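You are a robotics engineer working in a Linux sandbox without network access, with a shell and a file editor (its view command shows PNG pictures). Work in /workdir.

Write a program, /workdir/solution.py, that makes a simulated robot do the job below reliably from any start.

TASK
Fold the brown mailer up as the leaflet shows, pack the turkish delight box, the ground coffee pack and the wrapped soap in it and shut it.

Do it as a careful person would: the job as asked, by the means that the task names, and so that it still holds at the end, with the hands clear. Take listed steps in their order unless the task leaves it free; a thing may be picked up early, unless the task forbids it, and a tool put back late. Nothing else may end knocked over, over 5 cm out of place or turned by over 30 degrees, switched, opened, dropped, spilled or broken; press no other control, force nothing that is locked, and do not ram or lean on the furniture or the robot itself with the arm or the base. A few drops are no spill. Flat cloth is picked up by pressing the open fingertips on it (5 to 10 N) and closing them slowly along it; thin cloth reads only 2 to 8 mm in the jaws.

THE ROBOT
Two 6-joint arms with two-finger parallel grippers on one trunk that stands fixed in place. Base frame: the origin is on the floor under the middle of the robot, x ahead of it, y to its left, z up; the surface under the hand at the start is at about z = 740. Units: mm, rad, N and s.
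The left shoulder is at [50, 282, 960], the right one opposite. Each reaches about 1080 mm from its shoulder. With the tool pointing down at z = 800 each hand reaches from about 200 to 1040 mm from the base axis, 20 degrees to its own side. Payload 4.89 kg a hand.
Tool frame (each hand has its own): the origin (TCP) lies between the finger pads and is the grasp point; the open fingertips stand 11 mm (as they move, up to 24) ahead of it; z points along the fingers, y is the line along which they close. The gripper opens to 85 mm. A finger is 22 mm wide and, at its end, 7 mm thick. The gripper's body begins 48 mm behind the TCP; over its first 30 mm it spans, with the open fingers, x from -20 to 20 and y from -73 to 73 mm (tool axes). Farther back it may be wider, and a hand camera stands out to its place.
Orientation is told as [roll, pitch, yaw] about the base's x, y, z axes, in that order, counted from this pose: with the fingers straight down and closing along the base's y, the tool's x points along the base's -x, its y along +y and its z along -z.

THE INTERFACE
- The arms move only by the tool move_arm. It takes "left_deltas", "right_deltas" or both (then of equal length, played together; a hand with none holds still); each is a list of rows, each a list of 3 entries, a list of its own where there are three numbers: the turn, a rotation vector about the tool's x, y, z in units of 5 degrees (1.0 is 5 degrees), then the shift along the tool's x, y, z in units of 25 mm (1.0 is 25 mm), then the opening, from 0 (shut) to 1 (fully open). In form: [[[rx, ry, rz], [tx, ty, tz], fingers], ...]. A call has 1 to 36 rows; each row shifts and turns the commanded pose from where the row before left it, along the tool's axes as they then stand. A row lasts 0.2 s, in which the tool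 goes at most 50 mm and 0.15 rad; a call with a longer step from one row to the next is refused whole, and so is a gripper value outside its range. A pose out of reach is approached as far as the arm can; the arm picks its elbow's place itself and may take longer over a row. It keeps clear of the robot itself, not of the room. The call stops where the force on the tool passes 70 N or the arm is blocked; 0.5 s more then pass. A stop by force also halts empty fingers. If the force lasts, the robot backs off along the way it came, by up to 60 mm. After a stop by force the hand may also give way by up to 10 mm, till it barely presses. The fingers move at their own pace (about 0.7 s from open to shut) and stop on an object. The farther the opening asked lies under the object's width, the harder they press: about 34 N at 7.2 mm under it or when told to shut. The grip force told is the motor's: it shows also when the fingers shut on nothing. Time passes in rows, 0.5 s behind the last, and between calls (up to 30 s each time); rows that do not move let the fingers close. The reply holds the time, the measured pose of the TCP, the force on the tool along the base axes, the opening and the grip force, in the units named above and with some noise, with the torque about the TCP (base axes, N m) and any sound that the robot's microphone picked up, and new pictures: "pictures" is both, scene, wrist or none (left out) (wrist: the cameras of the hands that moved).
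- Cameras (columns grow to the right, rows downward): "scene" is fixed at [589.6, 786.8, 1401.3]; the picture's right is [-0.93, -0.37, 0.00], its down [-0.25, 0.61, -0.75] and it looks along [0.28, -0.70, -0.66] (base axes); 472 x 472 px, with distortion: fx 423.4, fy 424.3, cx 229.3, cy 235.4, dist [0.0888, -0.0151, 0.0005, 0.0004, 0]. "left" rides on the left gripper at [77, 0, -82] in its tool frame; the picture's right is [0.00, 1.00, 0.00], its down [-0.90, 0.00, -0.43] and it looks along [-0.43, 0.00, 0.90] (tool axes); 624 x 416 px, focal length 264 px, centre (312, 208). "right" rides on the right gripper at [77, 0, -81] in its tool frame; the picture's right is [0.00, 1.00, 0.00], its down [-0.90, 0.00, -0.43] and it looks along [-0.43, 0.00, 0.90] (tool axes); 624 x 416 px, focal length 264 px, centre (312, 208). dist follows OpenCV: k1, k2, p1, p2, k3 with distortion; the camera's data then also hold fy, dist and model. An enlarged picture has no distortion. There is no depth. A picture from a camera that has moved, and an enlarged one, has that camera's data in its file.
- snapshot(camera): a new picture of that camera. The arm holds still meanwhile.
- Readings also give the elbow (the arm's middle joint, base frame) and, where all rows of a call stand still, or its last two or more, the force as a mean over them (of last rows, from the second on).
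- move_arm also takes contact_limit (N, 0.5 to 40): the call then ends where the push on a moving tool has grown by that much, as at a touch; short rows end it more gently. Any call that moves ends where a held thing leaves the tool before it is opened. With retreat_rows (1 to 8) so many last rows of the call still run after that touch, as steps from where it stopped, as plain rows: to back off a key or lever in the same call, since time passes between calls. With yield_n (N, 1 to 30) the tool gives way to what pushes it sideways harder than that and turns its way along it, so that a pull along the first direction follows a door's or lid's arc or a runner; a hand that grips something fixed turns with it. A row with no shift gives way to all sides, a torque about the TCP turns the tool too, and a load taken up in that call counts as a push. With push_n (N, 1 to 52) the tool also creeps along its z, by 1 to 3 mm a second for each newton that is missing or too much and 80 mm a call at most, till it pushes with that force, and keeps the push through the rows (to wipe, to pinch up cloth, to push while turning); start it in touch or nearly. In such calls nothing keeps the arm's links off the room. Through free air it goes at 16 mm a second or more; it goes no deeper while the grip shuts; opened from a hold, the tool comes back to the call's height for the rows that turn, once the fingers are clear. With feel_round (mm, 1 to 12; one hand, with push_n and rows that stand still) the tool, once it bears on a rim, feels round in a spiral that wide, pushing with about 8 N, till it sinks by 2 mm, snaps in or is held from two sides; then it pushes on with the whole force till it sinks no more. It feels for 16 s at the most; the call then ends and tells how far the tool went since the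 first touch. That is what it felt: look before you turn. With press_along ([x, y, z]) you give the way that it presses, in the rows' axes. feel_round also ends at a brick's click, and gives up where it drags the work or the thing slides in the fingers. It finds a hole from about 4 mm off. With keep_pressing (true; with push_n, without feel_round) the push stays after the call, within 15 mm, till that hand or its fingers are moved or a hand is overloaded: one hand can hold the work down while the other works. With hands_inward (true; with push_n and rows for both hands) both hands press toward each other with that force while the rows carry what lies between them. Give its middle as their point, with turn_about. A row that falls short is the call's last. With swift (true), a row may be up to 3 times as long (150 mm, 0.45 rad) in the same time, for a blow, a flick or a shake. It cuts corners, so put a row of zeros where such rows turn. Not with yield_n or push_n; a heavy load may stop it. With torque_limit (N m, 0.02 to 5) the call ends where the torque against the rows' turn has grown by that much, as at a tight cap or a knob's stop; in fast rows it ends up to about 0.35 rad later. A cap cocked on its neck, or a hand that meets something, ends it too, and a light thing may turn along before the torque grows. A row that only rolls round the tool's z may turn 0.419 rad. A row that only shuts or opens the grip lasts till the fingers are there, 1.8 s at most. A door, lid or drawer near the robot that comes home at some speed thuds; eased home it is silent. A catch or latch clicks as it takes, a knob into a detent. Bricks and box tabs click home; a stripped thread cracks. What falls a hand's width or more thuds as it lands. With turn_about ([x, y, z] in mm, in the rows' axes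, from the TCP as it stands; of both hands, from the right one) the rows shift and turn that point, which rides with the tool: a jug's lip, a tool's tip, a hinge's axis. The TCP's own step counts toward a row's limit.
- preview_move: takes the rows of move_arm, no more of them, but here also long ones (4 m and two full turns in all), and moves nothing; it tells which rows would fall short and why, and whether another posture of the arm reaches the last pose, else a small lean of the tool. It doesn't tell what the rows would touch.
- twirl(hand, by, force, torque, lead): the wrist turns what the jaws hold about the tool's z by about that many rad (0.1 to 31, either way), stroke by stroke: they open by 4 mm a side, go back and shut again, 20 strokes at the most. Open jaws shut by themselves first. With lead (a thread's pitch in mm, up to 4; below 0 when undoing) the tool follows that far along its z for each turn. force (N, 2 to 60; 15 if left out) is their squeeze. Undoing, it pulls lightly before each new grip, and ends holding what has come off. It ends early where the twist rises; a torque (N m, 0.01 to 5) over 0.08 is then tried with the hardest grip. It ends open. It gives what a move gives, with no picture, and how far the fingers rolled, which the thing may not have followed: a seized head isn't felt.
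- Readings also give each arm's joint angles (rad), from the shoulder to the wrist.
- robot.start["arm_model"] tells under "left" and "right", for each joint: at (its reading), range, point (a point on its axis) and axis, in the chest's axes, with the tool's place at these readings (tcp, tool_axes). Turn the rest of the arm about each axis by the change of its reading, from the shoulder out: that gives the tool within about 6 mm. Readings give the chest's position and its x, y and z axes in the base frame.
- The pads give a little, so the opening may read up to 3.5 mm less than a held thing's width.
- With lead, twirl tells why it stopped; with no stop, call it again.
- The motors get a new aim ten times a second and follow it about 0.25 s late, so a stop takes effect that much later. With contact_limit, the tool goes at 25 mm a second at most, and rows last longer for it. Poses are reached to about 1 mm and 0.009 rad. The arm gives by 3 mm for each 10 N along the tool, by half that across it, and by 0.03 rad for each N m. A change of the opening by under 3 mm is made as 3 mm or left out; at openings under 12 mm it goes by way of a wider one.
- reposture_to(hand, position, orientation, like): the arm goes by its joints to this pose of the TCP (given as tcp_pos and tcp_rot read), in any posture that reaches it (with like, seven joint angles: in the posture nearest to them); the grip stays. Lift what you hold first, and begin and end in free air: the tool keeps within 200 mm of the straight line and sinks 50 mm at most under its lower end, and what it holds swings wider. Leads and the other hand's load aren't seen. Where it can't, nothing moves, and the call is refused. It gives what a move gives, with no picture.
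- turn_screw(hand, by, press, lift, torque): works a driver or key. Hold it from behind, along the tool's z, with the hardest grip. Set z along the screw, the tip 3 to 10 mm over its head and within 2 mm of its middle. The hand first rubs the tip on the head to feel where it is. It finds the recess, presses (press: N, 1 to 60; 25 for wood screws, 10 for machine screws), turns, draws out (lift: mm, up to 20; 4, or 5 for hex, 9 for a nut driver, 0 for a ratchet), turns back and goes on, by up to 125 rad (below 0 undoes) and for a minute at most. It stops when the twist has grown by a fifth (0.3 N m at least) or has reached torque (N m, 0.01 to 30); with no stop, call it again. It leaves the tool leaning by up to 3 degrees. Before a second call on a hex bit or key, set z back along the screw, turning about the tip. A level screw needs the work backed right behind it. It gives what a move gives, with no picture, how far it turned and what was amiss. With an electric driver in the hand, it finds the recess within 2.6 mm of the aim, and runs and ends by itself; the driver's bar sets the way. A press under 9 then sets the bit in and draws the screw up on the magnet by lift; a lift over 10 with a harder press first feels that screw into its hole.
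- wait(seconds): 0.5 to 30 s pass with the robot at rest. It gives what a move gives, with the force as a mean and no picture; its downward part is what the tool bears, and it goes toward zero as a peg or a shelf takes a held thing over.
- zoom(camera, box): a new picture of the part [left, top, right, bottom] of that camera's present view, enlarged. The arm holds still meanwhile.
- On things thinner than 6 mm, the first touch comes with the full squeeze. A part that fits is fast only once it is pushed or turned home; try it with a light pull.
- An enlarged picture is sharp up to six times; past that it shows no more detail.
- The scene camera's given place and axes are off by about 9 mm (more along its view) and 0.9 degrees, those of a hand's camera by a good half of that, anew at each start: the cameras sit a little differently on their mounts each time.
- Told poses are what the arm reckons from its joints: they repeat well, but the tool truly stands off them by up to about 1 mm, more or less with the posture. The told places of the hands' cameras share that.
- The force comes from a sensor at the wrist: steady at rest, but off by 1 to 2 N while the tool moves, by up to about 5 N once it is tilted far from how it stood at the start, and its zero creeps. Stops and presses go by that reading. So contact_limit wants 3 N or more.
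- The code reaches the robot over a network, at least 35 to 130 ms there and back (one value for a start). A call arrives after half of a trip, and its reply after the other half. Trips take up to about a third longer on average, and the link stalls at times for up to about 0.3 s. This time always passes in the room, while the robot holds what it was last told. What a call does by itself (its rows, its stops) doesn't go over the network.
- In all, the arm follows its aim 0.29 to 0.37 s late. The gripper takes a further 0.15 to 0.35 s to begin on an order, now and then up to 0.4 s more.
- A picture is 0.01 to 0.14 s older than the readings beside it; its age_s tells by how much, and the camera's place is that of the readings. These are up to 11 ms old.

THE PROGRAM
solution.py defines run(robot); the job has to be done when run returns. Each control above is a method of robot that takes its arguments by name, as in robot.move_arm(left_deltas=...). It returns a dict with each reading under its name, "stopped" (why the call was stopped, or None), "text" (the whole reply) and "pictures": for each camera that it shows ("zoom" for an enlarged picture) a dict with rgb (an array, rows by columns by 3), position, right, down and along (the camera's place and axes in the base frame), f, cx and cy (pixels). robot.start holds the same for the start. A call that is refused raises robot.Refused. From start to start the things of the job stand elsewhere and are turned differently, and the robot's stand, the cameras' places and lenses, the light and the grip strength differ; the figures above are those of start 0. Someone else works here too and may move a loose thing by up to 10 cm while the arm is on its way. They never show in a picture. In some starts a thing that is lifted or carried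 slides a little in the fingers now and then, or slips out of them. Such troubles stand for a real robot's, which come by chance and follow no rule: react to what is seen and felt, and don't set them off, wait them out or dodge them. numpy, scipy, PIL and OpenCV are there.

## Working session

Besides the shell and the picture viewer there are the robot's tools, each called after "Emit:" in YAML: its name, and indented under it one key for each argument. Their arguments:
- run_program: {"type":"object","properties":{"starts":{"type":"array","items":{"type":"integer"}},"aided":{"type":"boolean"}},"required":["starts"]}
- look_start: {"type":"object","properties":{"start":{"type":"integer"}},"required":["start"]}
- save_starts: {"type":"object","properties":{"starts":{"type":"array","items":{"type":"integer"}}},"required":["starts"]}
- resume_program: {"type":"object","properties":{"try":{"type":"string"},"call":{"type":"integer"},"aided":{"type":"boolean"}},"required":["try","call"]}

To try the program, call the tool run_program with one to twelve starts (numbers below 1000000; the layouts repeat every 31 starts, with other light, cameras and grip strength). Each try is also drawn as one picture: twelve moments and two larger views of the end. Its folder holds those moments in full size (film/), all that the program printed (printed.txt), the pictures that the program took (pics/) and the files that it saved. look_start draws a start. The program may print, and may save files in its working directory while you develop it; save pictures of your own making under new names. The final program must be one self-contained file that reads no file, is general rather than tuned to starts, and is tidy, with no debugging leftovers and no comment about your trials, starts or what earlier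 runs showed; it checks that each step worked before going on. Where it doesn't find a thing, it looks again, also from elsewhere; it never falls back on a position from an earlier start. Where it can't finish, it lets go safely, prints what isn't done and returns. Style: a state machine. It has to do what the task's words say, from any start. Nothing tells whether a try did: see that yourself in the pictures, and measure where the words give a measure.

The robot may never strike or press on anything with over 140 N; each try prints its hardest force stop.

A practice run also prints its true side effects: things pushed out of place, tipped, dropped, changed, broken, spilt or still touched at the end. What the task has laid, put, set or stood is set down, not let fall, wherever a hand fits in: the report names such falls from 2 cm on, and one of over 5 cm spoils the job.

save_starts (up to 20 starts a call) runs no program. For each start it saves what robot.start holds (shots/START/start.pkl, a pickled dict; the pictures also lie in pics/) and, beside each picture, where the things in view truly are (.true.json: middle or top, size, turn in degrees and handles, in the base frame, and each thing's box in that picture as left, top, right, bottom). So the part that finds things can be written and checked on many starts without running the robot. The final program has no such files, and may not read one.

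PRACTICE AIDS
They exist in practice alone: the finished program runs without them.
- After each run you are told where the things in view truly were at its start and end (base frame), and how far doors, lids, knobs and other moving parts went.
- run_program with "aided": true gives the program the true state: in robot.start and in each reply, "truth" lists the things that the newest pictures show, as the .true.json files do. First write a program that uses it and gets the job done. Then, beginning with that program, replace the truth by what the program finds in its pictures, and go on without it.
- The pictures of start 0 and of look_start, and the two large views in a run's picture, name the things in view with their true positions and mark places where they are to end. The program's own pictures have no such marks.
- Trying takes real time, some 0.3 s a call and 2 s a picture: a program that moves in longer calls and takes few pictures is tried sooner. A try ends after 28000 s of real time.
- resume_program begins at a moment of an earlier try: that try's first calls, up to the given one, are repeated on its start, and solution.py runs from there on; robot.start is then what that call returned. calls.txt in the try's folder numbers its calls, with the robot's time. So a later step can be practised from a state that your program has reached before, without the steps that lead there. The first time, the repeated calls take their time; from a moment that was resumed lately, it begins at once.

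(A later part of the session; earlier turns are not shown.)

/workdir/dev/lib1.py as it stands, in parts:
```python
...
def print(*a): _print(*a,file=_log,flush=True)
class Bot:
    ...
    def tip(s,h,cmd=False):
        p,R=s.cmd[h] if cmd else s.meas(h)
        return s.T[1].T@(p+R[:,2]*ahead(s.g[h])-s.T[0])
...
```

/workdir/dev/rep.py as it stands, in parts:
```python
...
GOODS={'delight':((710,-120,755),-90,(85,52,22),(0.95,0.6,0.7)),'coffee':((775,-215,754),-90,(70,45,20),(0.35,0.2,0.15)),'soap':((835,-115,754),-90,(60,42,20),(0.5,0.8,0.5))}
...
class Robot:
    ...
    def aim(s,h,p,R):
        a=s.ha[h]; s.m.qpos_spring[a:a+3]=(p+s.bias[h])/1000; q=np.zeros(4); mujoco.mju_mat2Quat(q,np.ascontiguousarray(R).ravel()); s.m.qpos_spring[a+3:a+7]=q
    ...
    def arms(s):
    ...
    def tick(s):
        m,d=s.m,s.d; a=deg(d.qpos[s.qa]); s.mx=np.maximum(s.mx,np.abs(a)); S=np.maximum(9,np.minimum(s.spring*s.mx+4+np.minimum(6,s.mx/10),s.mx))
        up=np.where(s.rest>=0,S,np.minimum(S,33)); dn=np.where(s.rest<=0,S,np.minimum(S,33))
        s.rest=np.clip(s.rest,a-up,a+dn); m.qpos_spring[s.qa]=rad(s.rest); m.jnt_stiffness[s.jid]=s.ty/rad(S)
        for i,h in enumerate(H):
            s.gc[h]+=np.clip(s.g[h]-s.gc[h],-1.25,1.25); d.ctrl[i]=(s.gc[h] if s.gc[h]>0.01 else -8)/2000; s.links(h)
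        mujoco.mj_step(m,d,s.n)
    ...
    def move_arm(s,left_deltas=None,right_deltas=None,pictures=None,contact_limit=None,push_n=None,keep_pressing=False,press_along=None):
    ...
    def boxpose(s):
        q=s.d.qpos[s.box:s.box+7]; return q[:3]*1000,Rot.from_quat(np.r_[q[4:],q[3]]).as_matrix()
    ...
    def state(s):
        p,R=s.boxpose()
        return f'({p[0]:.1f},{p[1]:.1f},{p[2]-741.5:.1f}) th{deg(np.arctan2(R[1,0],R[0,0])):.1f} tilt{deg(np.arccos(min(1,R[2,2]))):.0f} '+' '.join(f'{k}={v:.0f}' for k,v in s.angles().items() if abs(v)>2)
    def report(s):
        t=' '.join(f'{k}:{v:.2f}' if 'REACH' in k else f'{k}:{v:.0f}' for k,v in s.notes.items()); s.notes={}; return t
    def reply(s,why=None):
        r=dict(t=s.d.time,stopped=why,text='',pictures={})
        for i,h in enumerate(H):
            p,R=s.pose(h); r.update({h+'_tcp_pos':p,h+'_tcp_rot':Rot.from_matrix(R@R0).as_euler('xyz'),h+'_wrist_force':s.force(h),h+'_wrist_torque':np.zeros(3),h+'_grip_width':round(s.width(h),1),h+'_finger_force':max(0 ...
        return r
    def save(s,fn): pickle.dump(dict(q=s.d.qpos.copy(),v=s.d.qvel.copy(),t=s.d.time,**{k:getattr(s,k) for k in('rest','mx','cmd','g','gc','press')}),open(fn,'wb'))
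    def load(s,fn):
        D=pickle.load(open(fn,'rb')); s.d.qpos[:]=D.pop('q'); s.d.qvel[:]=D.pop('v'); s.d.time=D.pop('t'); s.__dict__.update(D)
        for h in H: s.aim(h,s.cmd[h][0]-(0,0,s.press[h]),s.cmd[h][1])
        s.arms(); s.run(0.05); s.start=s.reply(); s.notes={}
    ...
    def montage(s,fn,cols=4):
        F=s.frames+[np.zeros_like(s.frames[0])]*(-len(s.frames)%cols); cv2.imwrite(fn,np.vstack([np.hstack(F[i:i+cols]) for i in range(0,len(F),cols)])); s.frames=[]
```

View /workdir/m.png

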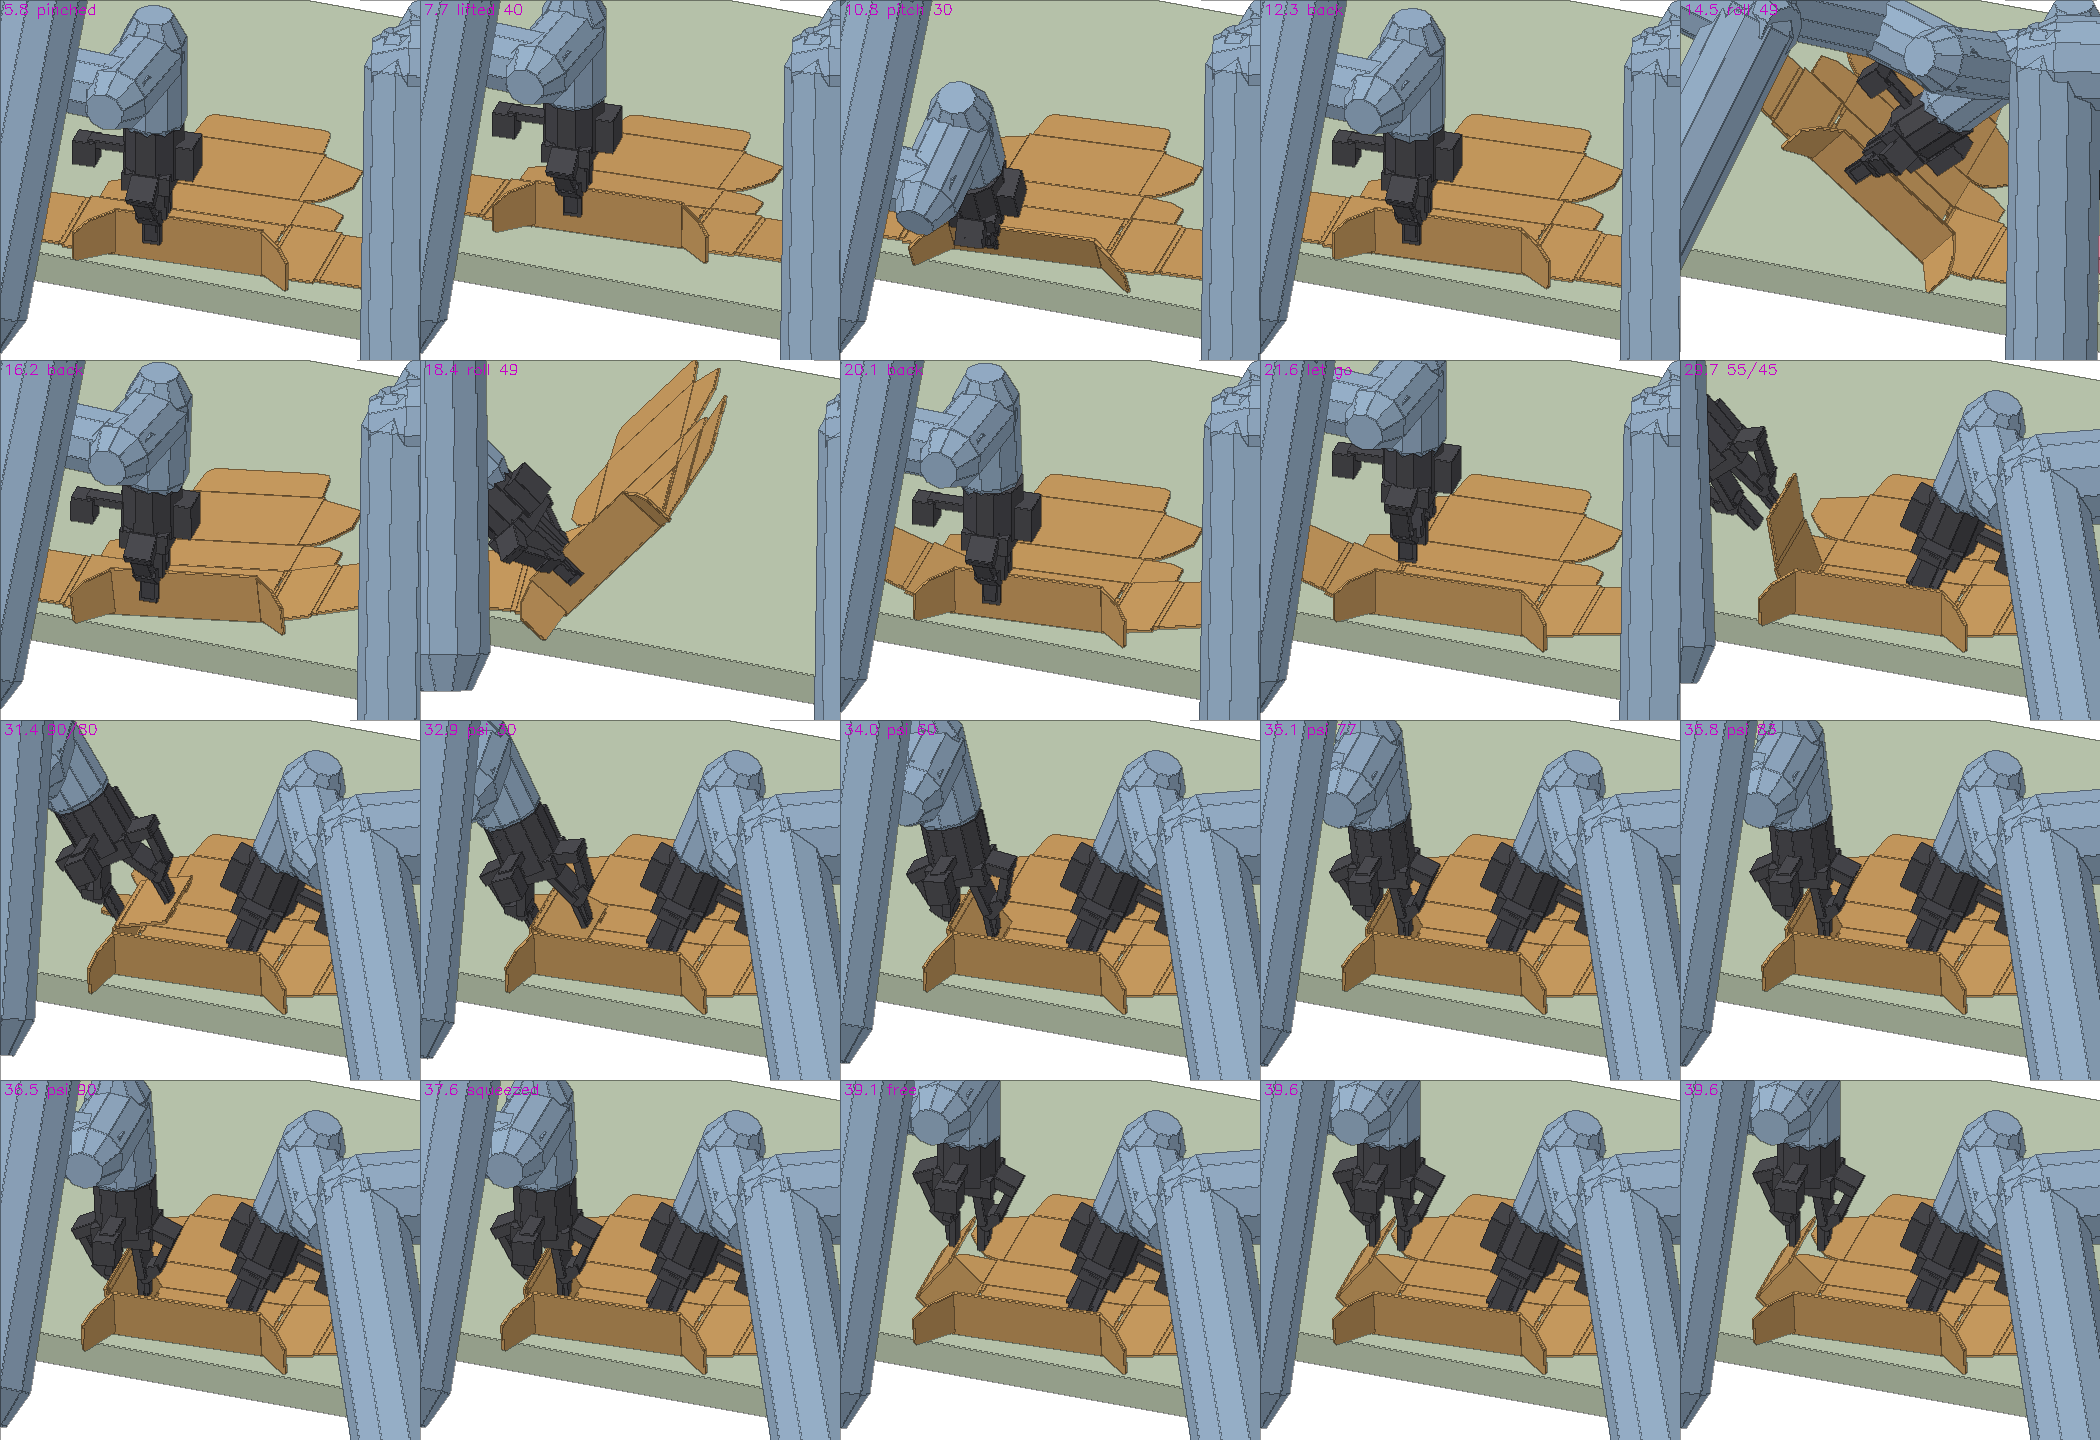

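```bash
cd /workdir; python3 - <<'E'
import re
s=open('dev/rep.py').read()
s=s.replace("S=np.maximum(9,np.minimum(s.spring*s.mx+4+np.minimum(6,s.mx/10),s.mx))","S=np.maximum(9,np.minimum(np.minimum(s.spring*s.mx+4,s.spring*155)*1.075,s.mx))")
open('dev/rep.py','w').write(s)
E
cat > dev/top.py <<'E'
import pickle,json,numpy as np,cv2,sys
def proj(c,P):
    q=(P-np.array(c['position']))@np.array([c['right'],c['down'],c['along']]).T; z=np.maximum(q[...,2],1); x=q[...,0]/z; y=q[...,1]/z
    if c.get('dist') is not None:
        k1,k2,p1,p2,k3=c['dist']; r=np.minimum(x*x+y*y,1.2); g=1+k1*r+k2*r*r+k3*r**3; x,y=x*g+2*p1*x*y+p2*(r+2*x*x),y*g+p1*(r+2*y*y)+2*p2*x*y
    return np.where(q[...,2]>1,c['cx']+c['f']*x,-9),c['cy']+c.get('fy',c['f'])*y
def top(c,s=2.5,x0=400,x1=1300,y0=-450,y1=850,z=742):
    X,Y=np.meshgrid(np.arange(x1,x0,-s),np.arange(y1,y0,-s),indexing='ij'); u,v=proj(c,np.dstack([X,Y,X*0+z]))
    return cv2.remap(c['rgb'][...,::-1].copy(),u.astype('f'),v.astype('f'),cv2.INTER_LINEAR)
if __name__=='__main__':
    ims=[]
    for S in range(31):
        st=pickle.load(open(f'shots/{S}/start.pkl','rb')); T={}
        for cam in ('scene','left','right'):
            for t in json.load(open(f'shots/{S}/pics/000_{cam}.true.json'))['things']: T[t['name']]=t
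        g=lambda n:(*[int(v) for v in T[n]['centre'][:2]],int(T[n]['yaw'])+90) if n in T else None
        print(S,g('brown mailer'),g('cream goods tray'),g('turkish delight box'),g('ground coffee pack'),g('wrapped soap'))
        im=top(st['pictures']['scene'],3.3); 
        for x in (575,675,1100): cv2.line(im,(0,int((1300-x)/3.3)),(12,int((1300-x)/3.3)),(255,0,255),1)
        for y in (0,500): cv2.line(im,(int((850-y)/3.3),260),(int((850-y)/3.3),273),(255,0,255),1)
        cv2.putText(im,str(S),(3,16),0,0.6,(255,0,255),2); ims.append(im)
    ims=ims[:30]; cv2.imwrite('m.png',np.vstack([np.hstack(ims[i:i+5]) for i in range(0,30,5)]))
E
python3 dev/top.py
```

```text
0 (773, 206, 9) (770, -165, 0) (710, -120, 0) (775, -215, 0) (835, -115, 0)
1 (710, 271, 14) (770, -115, 0) (710, -70, 0) (775, -165, 0) (835, -65, 0)
2 (784, 305, 15) (866, -65, -2) (808, -17, -2) (869, -115, -2) (933, -18, -3)
3 (802, 314, -7) (870, -65, 0) (810, -20, 0) (875, -115, 0) (935, -15, 0)
4 (754, 233, -12) (804, -139, 93) (762, -201, 93) (854, -132, 93) (751, -77, 93)
5 (690, 270, 2) (749, -177, 5) (685, -137, 5) (758, -227, 5) (809, -122, 5)
6 (751, 210, 39) (714, -209, 178) (772, -256, 178) (711, -159, 178) (647, -256, 178)
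7 (746, 204, 32) (748, -176, 99) (714, -243, 99) (797, -163, 99) (689, -120, 99)
8 (780, 209, 22) (770, -165, 0) (710, -120, 0) (775, -215, 0) (835, -115, 0)
9 (764, 306, 15) (812, -156, -8) (758, -104, -8) (810, -207, -8) (883, -115, -8)
10 (760, 156, 29) (782, -224, 83) (731, -278, 83) (832, -224, 83) (740, -153, 83)
11 (735, 217, -7) (770, -215, 0) (710, -170, 0) (775, -265, 0) (835, -165, 0)
12 (792, 238, 0) (770, -165, 0) (710, -120, 0) (775, -215, 0) (835, -115, 0)
13 (710, 238, 22) (770, -165, 0) (710, -120, 0) (775, -215, 0) (835, -115, 0)
14 (770, 300, -1) (770, -165, 0) (710, -120, 0) (775, -215, 0) (835, -115, 0)
15 (751, 225, 36) (770, -165, 0) (710, -120, 0) (775, -215, 0) (835, -115, 0)
16 (772, 211, -8) (770, -165, 0) (710, -120, 0) (775, -215, 0) (835, -115, 0)
17 (756, 217, 15) (770, -165, 0) (710, -120, 0) (775, -215, 0) (835, -115, 0)
18 (749, 243, -24) None (710, -120, 0) (775, -215, 0) (835, -115, 0)
19 (734, 331, 30) (718, -101, -3) (661, -53, -3) (720, -151, -3) (786, -55, -3)
20 (757, 173, 14) (784, -234, 8) (718, -198, 8) (796, -283, 8) (842, -176, 8)
21 (744, 212, -19) None (710, -170, 0) (775, -265, 0) (835, -165, 0)
22 (742, 226, 7) (770, -165, 0) (710, -120, 0) (775, -215, 0) (835, -115, 0)
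23 (738, 239, 14) (820, -165, 0) (760, -120, 0) (825, -215, 0) (885, -115, 0)
24 (781, 277, 19) (770, -215, 0) (710, -170, 0) (775, -265, 0) (835, -165, 0)
25 (804, 272, 18) None (760, -170, 0) (825, -265, 0) (885, -165, 0)
26 (792, 246, 24) (770, -215, 0) (710, -170, 0) (775, -265, 0) (835, -165, 0)
27 (715, 270, 20) (735, -159, 94) (694, -221, 94) (785, -151, 94) (681, -97, 94)
28 (755, 305, 2) (770, -65, 0) (710, -20, 0) (775, -115, 0) (835, -15, 0)
29 (706, 209, 30) (770, -162, 1) (709, -119, 1) (777, -212, 1) (834, -111, 1)
30 (726, 171, 8) (733, -198, -1) (673, -152, -1) (737, -248, -1) (798, -148, -1)
```

View /workdir/m.png

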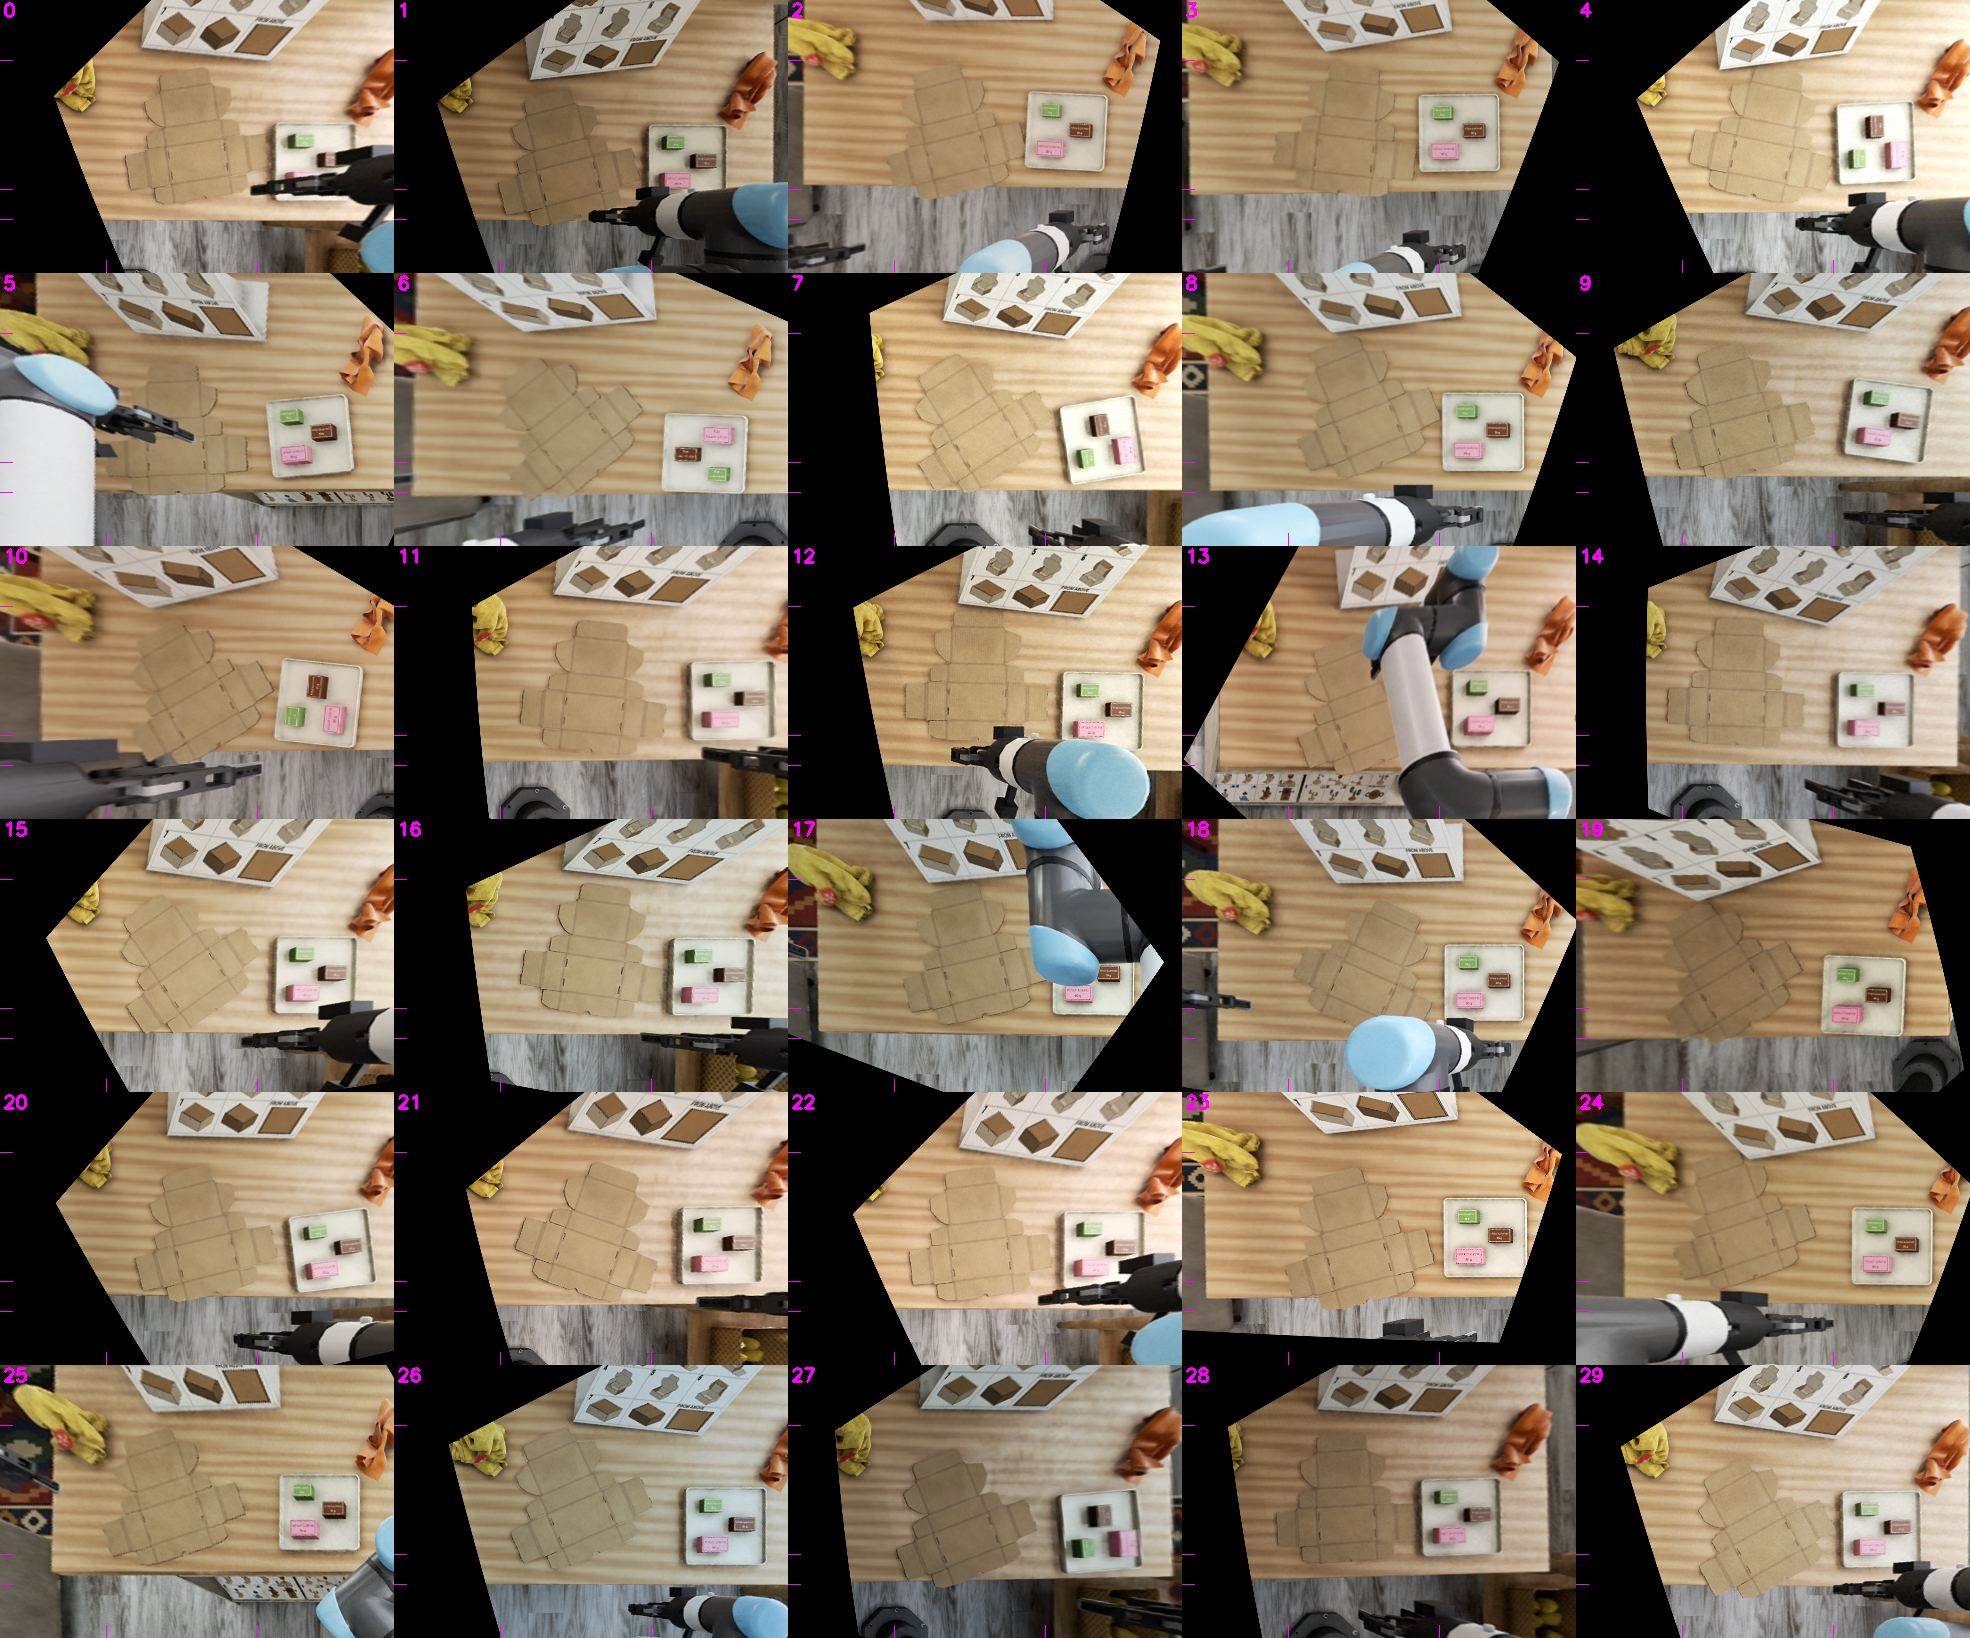

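```bash
cd /workdir
mkdir -p src; cat > src/a_geom.py <<'E'
import re
from collections import namedtuple

import cv2
import numpy as np
from scipy import ndimage
from scipy.spatial.transform import Rotation

TABLE = 740.0
LEFT, RIGHT = 1, -1
HAND = {LEFT: "left", RIGHT: "right"}
DOWN = np.diag([-1.0, 1.0, -1.0])


# ---------------------------------------------------------------- geometry

def vec(*values):
    return np.array(values, float)


def sin(degrees):
    return np.sin(np.radians(degrees))


def cos(degrees):
    return np.cos(np.radians(degrees))


def rx(degrees):
    return Rotation.from_rotvec([np.radians(degrees), 0, 0]).as_matrix()


def ry(degrees):
    return Rotation.from_rotvec([0, np.radians(degrees), 0]).as_matrix()


def rz(degrees):
    return Rotation.from_rotvec([0, 0, np.radians(degrees)]).as_matrix()


def tool(yaw=0, back=0, left=0):
    """Tool axes: fingers down, turned by yaw, leaned to the back (+x), then to the left (+y)."""
    return rx(-left) @ ry(back) @ rz(yaw) @ DOWN


def ramp(value, knots, levels):
    return float(np.interp(value, knots, levels))


def tip_ahead(width):
    """How far the fingertips stand ahead of the TCP at this opening."""
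    return np.sqrt(57.5 ** 2 - (37 - (85 - width) / 2) ** 2) - 33


class Way(namedtuple("Way", "tip axes width rows", defaults=(None, None, None))):
    """A waypoint: the middle between the fingertips, the tool's axes and the opening."""

    def shifted(self, *offset):
        return self._replace(tip=self.tip + vec(*offset), rows=None)

    def backed(self, distance):
        return self.shifted(*(-distance * self.axes[:, 2]))

    def opened(self, width, rows=None):
        return self._replace(width=width, rows=rows)

    def turned(self, turn, pivot):
        return Way(pivot + turn @ (self.tip - pivot), turn @ self.axes, self.width)


def touching(point, normal, axes, width=0):
    """The waypoint at which the shut fingertips just touch a face at this point."""
    corner = vec(11, 7 + width / 2, 0) * np.clip(-axes.T @ normal / 0.15, -1, 1)
    return Way(point - axes @ corner, axes, width)


class Frame(namedtuple("Frame", "x y yaw")):
    """A frame on the table. The mailer's has x towards the lid and y along the front wall."""

    @property
    def origin(self):
        return vec(self.x, self.y, TABLE)

    def point(self, *local):
        return self.origin + rz(self.yaw) @ vec(*local)

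    def local(self, point):
        return rz(-self.yaw) @ (point - self.origin)

    def way(self, way):
        return way._replace(tip=self.point(*way.tip), axes=rz(self.yaw) @ way.axes)

    def local_way(self, way):
        return Way(self.local(way.tip), rz(-self.yaw) @ way.axes, way.width)


ROOM = Frame(0.0, 0.0, 0.0)


class Trouble(Exception):
    """A step did not work."""

E
cat > src/b_arms.py <<'E'

# ---------------------------------------------------------------- arms

class Arms:
    """Moves the fingertips of both hands along waypoints."""

    def __init__(self, robot):
        self.robot = robot
        self.reply = robot.start
        self.aim = {}
        for side in HAND:
            self.aim[side] = self.measured(side, 0 if self.grip(side) > 5 else min(85, self.width(side)))
        self.heard = ""

    def reading(self, side, name):
        return self.reply[f"{HAND[side]}_{name}"]

    def width(self, side):
        return self.reading(side, "grip_width")

    def grip(self, side):
        return self.reading(side, "finger_force")

    def force(self, side):
        return vec(*self.reading(side, "wrist_force"))

    def measured(self, side, width=None):
        width = self.aim[side].width if width is None else width
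        axes = Rotation.from_euler("xyz", self.reading(side, "tcp_rot")).as_matrix() @ DOWN
        return Way(vec(*self.reading(side, "tcp_pos")) + axes[:, 2] * tip_ahead(width), axes, width)

    def where(self, side, frame=ROOM):
        return frame.local_way(self.aim[side])

    @staticmethod
    def spread(start, ways, step):
        """One waypoint for each row of a move."""
        rows = []
        for way in ways:
            turn = Rotation.from_matrix(start.axes.T @ way.axes).as_rotvec()
            shift = way.tip - start.tip
            count = way.rows or int(np.ceil(max(1, np.linalg.norm(shift) / step - 0.01, np.linalg.norm(turn) / 0.14,
                                                abs(way.width - start.width) / 30)))
            for share in np.arange(1, count + 1) / count:
                rows.append(Way(start.tip + share * shift, start.axes @ Rotation.from_rotvec(share * turn).as_matrix(),
                                start.width + share * (way.width - start.width)))
            start = way
        return rows

    @staticmethod
    def deltas(start, rows):
        out = []
        for row in rows:
            turn = Rotation.from_matrix(start.axes.T @ row.axes).as_rotvec()
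            shift = row.tip - row.axes[:, 2] * tip_ahead(row.width) - start.tip + start.axes[:, 2] * tip_ahead(start.width)
            out.append([(np.degrees(turn) / 5).tolist(), (start.axes.T @ shift / 25).tolist(), float(np.clip(row.width / 85, 0, 1))])
            start = row
        return out

    def go(self, frame, paths, step=44, **options):
        """Runs the paths {side: waypoints} together. Tells whether a touch ended them."""
        rows = {side: self.spread(self.aim[side], [frame.way(way) for way in ways], step) for side, ways in paths.items()}
        count = max(map(len, rows.values()))
        rows = {side: path + path[-1:] * (count - len(path)) for side, path in rows.items()}
        done = 0
        while done < count:
            chunk = {side: path[done:done + 36] for side, path in rows.items()}
            deltas = {f"{HAND[side]}_deltas": self.deltas(self.aim[side], path) for side, path in chunk.items()}
            self.reply = self.robot.move_arm(**deltas, **options)
            self.heard += self.reply["text"]
            self.aim.update({side: path[-1] for side, path in chunk.items()})
            why = self.reply["stopped"]
            if not why and "out of reach" not in self.reply["text"]:
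                done += 36
                continue
            found = re.search(r"stopped in row (\d+)", self.reply["text"])
            row = int(found.group(1)) if found else 36
            for side in HAND if why else chunk:
                self.aim[side] = self.measured(side, chunk[side][:row][-1].width if side in chunk else None)
            if why and "held thing left" in why:
                done += row
                if done >= count:
                    self.go(ROOM, {side: [ROOM.local_way(path[-1])] for side, path in rows.items()})
            elif why and "contact_limit" in options:
                return True
            else:
                raise Trouble(why or "a pose is out of reach")
        return False

    def press(self, side, force):
        """Presses straight down with the fingertips and keeps pressing, with no sideways strain."""
        options = dict(push_n=force, keep_pressing=True, press_along=(self.aim[side].axes.T @ vec(0, 0, -1)).tolist())
        self.go(ROOM, {side: [self.where(side)._replace(rows=6)]}, **options)
        strain = self.force(side) * vec(1, 1, 0)
        if np.linalg.norm(strain) > 0.15 * force:
            eased = self.where(side).shifted(*(0.3 * strain))
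            self.go(ROOM, {side: [eased._replace(rows=2), eased._replace(rows=2)]}, **options)
        if self.force(side)[2] < 0.6 * force:
            raise Trouble("the fingertips do not bear on the card")

    def unpress(self, side, height=35):
        lifted = self.where(side).shifted(0, 0, height)
        self.go(ROOM, {side: [lifted._replace(rows=3), lifted]})
        self.aim[side] = self.measured(side)

E
cat > dev/harness.py <<'E'
"""Runs stages of the program in the replica, with the truth (plus noise) in place of vision."""
import sys,time,pickle,os,glob; sys.path.insert(0,'/workdir/dev')
import rep, numpy as np
np.set_printoptions(precision=1,suppress=True,linewidth=200)
def load(parts=('a_geom','b_arms','d_job')):
    G={}; 
    for p in parts: exec(compile(open(f'/workdir/src/{p}.py').read(),p,'exec'),G)
    return G
LAY={'nom':dict(c=(645,225),th=0,edge=575,tray=(770,-165)),'far':dict(c=(745,320),th=0,edge=675,tray=(870,-65),goods={k:((c[0]+100,c[1]+100,c[2]),y,s,col) for k,(c,y,s,col) in rep.GOODS.items()})}
class Eyes:
    def __init__(s,G,r,noise=0,seed=0): s.G=G; s.r=r; s.noise=noise; s.rng=np.random.default_rng(seed)
    def frame(s):
        p,R=s.r.boxpose(); e=s.rng.normal(0,1,3)*s.noise
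        return s.G['Frame'](p[0]+e[0],p[1]+e[1],np.degrees(np.arctan2(R[1,0],R[0,0]))+0.5*e[2])
def make(lay='nom',load_from=None,noise=0,seed=0,verbose=True,**kw):
    G=load(); r=rep.Robot(**{**LAY[lay],**kw},seed=seed)
    if load_from: r.load(f'/tmp/st_{lay}_{load_from}.pkl')
    j=G['Job'].__new__(G['Job']); j.arms=A=G['Arms'](r); e=Eyes(G,r,noise,seed); j.edge=r.edge
    for sd,h in G['HAND'].items(): A.aim[sd]=A.measured(sd,r.g[h])
    j.box=e.frame()
    def locate(*a,**k): j.box=e.frame(); return j.box
    j.locate=locate
    go=A.go
    def go2(*a,**k):
        try: return go(*a,**k)
        finally:
            if verbose: print(f'{r.d.time:5.1f} L{sys._getframe(1).f_lineno} {r.state()} | {r.report()}')
    A.go=go2
    return G,r,j
E
cat > src/d_job.py <<'E'

# ---------------------------------------------------------------- the job

class Job:

    def go(self, paths, **options):
        return self.arms.go(self.box, paths, **options)

    def here(self, side):
        return self.arms.where(side, self.box)

    def hold_down(self, side, spot, other=()):
        """Pins the card to the table with two open fingertips."""
        way = touching(vec(*spot.tip[:2], 4), vec(0, 0, 1), spot.axes)._replace(width=spot.width)
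        self.go({side: [way.shifted(0, 0, 70), way.shifted(0, 0, 12), way._replace(rows=2)], **dict(other)})
        self.arms.press(side, 20)

    def pinch(self, side, way, opening=50):
        """Takes a wall between the pads; the mailer lines up with them."""
        self.go({side: [way.opened(opening).backed(75), way.opened(opening), way.opened(8, 4), way.opened(0), way.opened(0, 2)]})

    @staticmethod
    def wall_push(end, angle, radius, y, axes):
        """The fingertips on the outer face of the front (end -1) or back (end 1) wall."""
        along, normal = vec(end * cos(angle), 0, sin(angle)), vec(end * sin(angle), 0, -cos(angle))
        return touching(vec(end * 61.5, y, 1.5) + radius * along + 1.5 * normal, normal, axes)

    def fold_front_wall(self):
        def arc(angle):
            return self.wall_push(-1, angle, 47, -50, tool(0, ramp(angle, (45, 120), (-60, -5)), -28))
        below = arc(-35).shifted(-12, 0, 0)
        self.hold_down(LEFT, Way(vec(42, 50, 0), tool(0, 5, 0), 70), {RIGHT: [below.shifted(-45, 0, 110)]})
        self.go({RIGHT: [below.shifted(-45, 0, 0), below]})
        self.go({RIGHT: [arc(angle) for angle in range(-35, 136, 10)]})
        self.go({RIGHT: [arc(angle) for angle in range(142, 173, 6)] + [arc(172)._replace(rows=3)]})
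        self.go({RIGHT: [arc(angle) for angle in range(160, 69, -15)] + [arc(70).shifted(-10, 0, 60)]})
        self.arms.unpress(LEFT)

    @staticmethod
    def front_grip(side):
        return Way(vec(-61.5, 45 * side, 32), tool(-90 * side, 0, 30 * side), 0)

    def tilt(self, side, grip, angle):
        return grip.turned(rx(-side * angle), vec(0, 98.2 * side, 0))

    def raise_back_wall(self):
        def arc(angle):
            axes = rz(ramp(angle, (30, 100), (0, -25))) @ tool(90, 0, ramp(angle, (30, 100), (62, 50)))
            return self.wall_push(1, angle, 125, 80, axes)
        grip = self.front_grip(RIGHT)
        under = Way(vec(188, 85, 12), arc(0).axes, 0)
        self.go({LEFT: [self.here(LEFT).shifted(0, 0, 80), under.shifted(0, 110, 70)]})
        self.pinch(RIGHT, grip)
        self.go({RIGHT: [self.tilt(RIGHT, grip, angle) for angle in (5, 10, 15, 20)]})
        self.go({LEFT: [under.shifted(0, 80, 0), under]})
        self.go({RIGHT: [self.tilt(RIGHT, grip, angle) for angle in (15, 10, 5, 0)] + [grip.opened(50, 3), grip.opened(50).backed(70)]})
        self.hold_down(RIGHT, Way(vec(0, -55, 0), tool(90, 0, -32), 60))
        self.go({LEFT: [arc(angle) for angle in range(10, 106, 8)]})
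        self.go({LEFT: [arc(angle) for angle in range(90, 39, -10)]})
        self.arms.unpress(RIGHT)

    def crease_back_wall(self):
        def arc(angle):
            axes = rz(ramp(angle, (100, 140), (-25, -50))) @ tool(90, 0, ramp(angle, (100, 150), (50, 15)))
            return self.wall_push(1, angle, ramp(angle, (60, 120), (110, 48)), ramp(angle, (60, 130), (80, 40)), axes)
        self.go({RIGHT: [self.here(RIGHT).shifted(0, -60, 40)]})
        self.hold_down(RIGHT, Way(vec(-5, -190, 0), tool(90, 0, -25), 70))
        self.go({LEFT: [arc(angle) for angle in range(45, 136, 10)]})
        self.go({LEFT: [arc(angle) for angle in range(142, 173, 6)] + [arc(172)._replace(rows=3)]})
        self.go({LEFT: [arc(angle) for angle in range(160, 59, -12)]})
        self.arms.unpress(RIGHT)
E
cat > dev/s1.py <<'E'
from harness import *
lay=sys.argv[1]
G,r,j=make(lay); r.view=dict(views=((215,25),),half=330,off=(40,0,70),skip=('arm0','arm1','arm2'))
r.film=[2.0,0]
try:
    j.fold_front_wall(); r.save(f'/tmp/st_{lay}_fw.pkl'); j.locate(); j.raise_back_wall(); r.save(f'/tmp/st_{lay}_bw1.pkl'); j.locate(); j.crease_back_wall(); r.save(f'/tmp/st_{lay}_bw.pkl')
finally: r.montage('/workdir/m.png',6)
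E
cd dev; python3 s1.py nom
```

```text
  2.4 L7 (645.0,225.0,0.0) th0.0 tilt0  | 
  3.9 L93 (645.0,225.0,-0.0) th-0.0 tilt0  | l.pada/base:10 l.padb/base:10
  5.2 L7 (645.0,225.0,-0.0) th-0.0 tilt0  | l.pada/base:10 l.padb/base:10
  9.1 L7 (645.5,224.9,-0.0) th0.2 tilt0 FW=132 LFE=-3 RFE=-3 | l.pada/base:13 l.padb/base:12 r.pada/FW:5 r.padb/FW:7
 11.2 L7 (646.5,224.7,-0.0) th0.6 tilt0 FW=158 LFE=-85 RFE=-67 | l.pada/base:15 l.padb/base:10 r.padb/FW:38 r.coupb/RFE:17
 13.9 L7 (646.4,224.7,-0.0) th0.6 tilt0 FW=89 LFE=-43 RFE=-33 | l.pada/base:10 l.padb/base:10 r.padb/FW:28 r.coupb/RFE:11
 15.0 L103 (646.4,224.7,-0.0) th0.6 tilt0 FW=89 LFE=-43 RFE=-33 | l.pada/base:5 l.padb/base:5
 18.3 L7 (646.4,224.7,-0.0) th0.6 tilt0 FW=89 LFE=-43 RFE=-33 | 
 23.0 L7 (646.4,224.7,-0.0) th0.7 tilt0 FW=90 LFE=-43 RFE=-33 | r.pada/FW:34 r.padb/FW:34
 24.1 L7 (646.3,217.0,36.2) th-0.1 tilt19 FW=93 LFE=-43 RFE=-34 RBE=9 ROW=18 | r.pada/FW:34 r.padb/FW:34
 25.2 L7 (646.3,216.8,35.2) th-0.2 tilt18 FW=93 LFE=-43 RFE=-34 RBE=9 ROW=17 | r.pada/FW:34 r.padb/FW:34
 27.3 L7 (644.1,222.9,19.3) th0.4 tilt10 FW=89 LFE=-43 RFE=-33 ROW=6 | r.pada/FW:34 r.padb/FW:34 l.linka/LLW:1
 28.8 L7 (644.9,222.8,8.3) th0.7 tilt5 FW=89 BW=12 LID=4 LFE=-43 LLW=13 RFE=-33 RBE=4 ROW=5 | l.linka/LLW:2 r.padb/base:4 r.pada/base:6
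 30.3 L93 (645.3,223.0,-0.0) th0.5 tilt0 FW=88 BW=14 LID=4 LFE=-42 LLW=28 RFE=-33 ROW=5 | r.pada/base:11 r.padb/base:9 l.linka/LLW:2
 33.0 L7 (635.0,223.0,0.3) th6.8 tilt0 FW=86 BW=77 LID=22 LFE=-42 LLW=14 RFE=-33 RBE=-4 ROW=2 RLW=-5 | r.pada/base:33 r.padb/base:10 l.linka/LLW:3 l.folla/LLW:3 l.coupa/LLW:1 l.carriera/LLW:8 r.drvb/LID:14 r.drvb/RLW:19 l.pada/LID:16
 34.5 L7 (635.3,223.1,-0.0) th6.8 tilt0 FW=86 BW=42 LID=10 LFE=-42 LLW=24 RFE=-33 ROW=3 | r.pada/base:11 r.padb/base:13 l.pada/LID:1 l.carriera/LID:1 l.folla/LLW:1 l.coupa/LLW:4 l.drva/LLW:7
 35.6 L103 (629.7,217.3,1.4) th8.0 tilt1 FW=86 BW=42 LID=8 LFE=-42 LLW=15 RFE=-33 ROW=3 | r.padb/base:8 l.coupa/LLW:1 l.drva/LLW:2 r.pada/base:0
 36.3 L7 (629.7,217.3,1.4) th8.0 tilt1 FW=86 BW=42 LID=8 LFE=-42 LLW=15 RFE=-33 ROW=3 | l.coupa/LLW:0
 37.8 L7 (629.7,217.2,1.5) th8.0 tilt1 FW=86 BW=42 LID=8 LFE=-42 LLW=15 RFE=-33 | l.coupa/LLW:0 r.pada/RIW:0 r.padb/RIW:0
 39.3 L93 (629.6,217.2,1.5) th8.0 tilt1 FW=86 BW=42 LID=8 LFE=-42 LLW=15 RFE=-33 | l.coupa/LLW:0 r.pada/RIW:10 r.padb/RIW:10
 42.6 L7 (635.6,201.7,-0.0) th5.2 tilt0 FW=86 BW=136 LID=9 LFE=-42 LBE=-8 LLW=9 RFE=-33 RBE=-8 | l.coupa/LLW:7 r.pada/RIW:15 r.padb/RIW:22 l.folla/LLW:2 l.carriera/LID:18 l.drva/LLW:40 l.pada/LID:10 l.pada/BW:13
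 44.7 L7 (625.7,198.8,-0.0) th8.4 tilt0 FW=65 BW=161 LID=-6 LFE=-42 LBE=-90 LLW=6 RFE=-32 RBE=-90 | l.pada/BW:29 r.pada/RIW:18 r.padb/RIW:20
 47.6 L7 (625.4,198.8,-0.0) th8.5 tilt0 FW=79 BW=95 LID=7 LFE=-42 LBE=-46 LLW=7 RFE=-32 RBE=-46 | l.pada/BW:20 r.pada/RIW:10 r.padb/RIW:10
 48.7 L103 (625.3,198.8,-0.0) th8.5 tilt0 FW=79 BW=95 LID=7 LFE=-42 LBE=-46 LLW=7 RFE=-32 RBE=-46 ROW=4 | r.pada/RIW:5 r.padb/RIW:5
```

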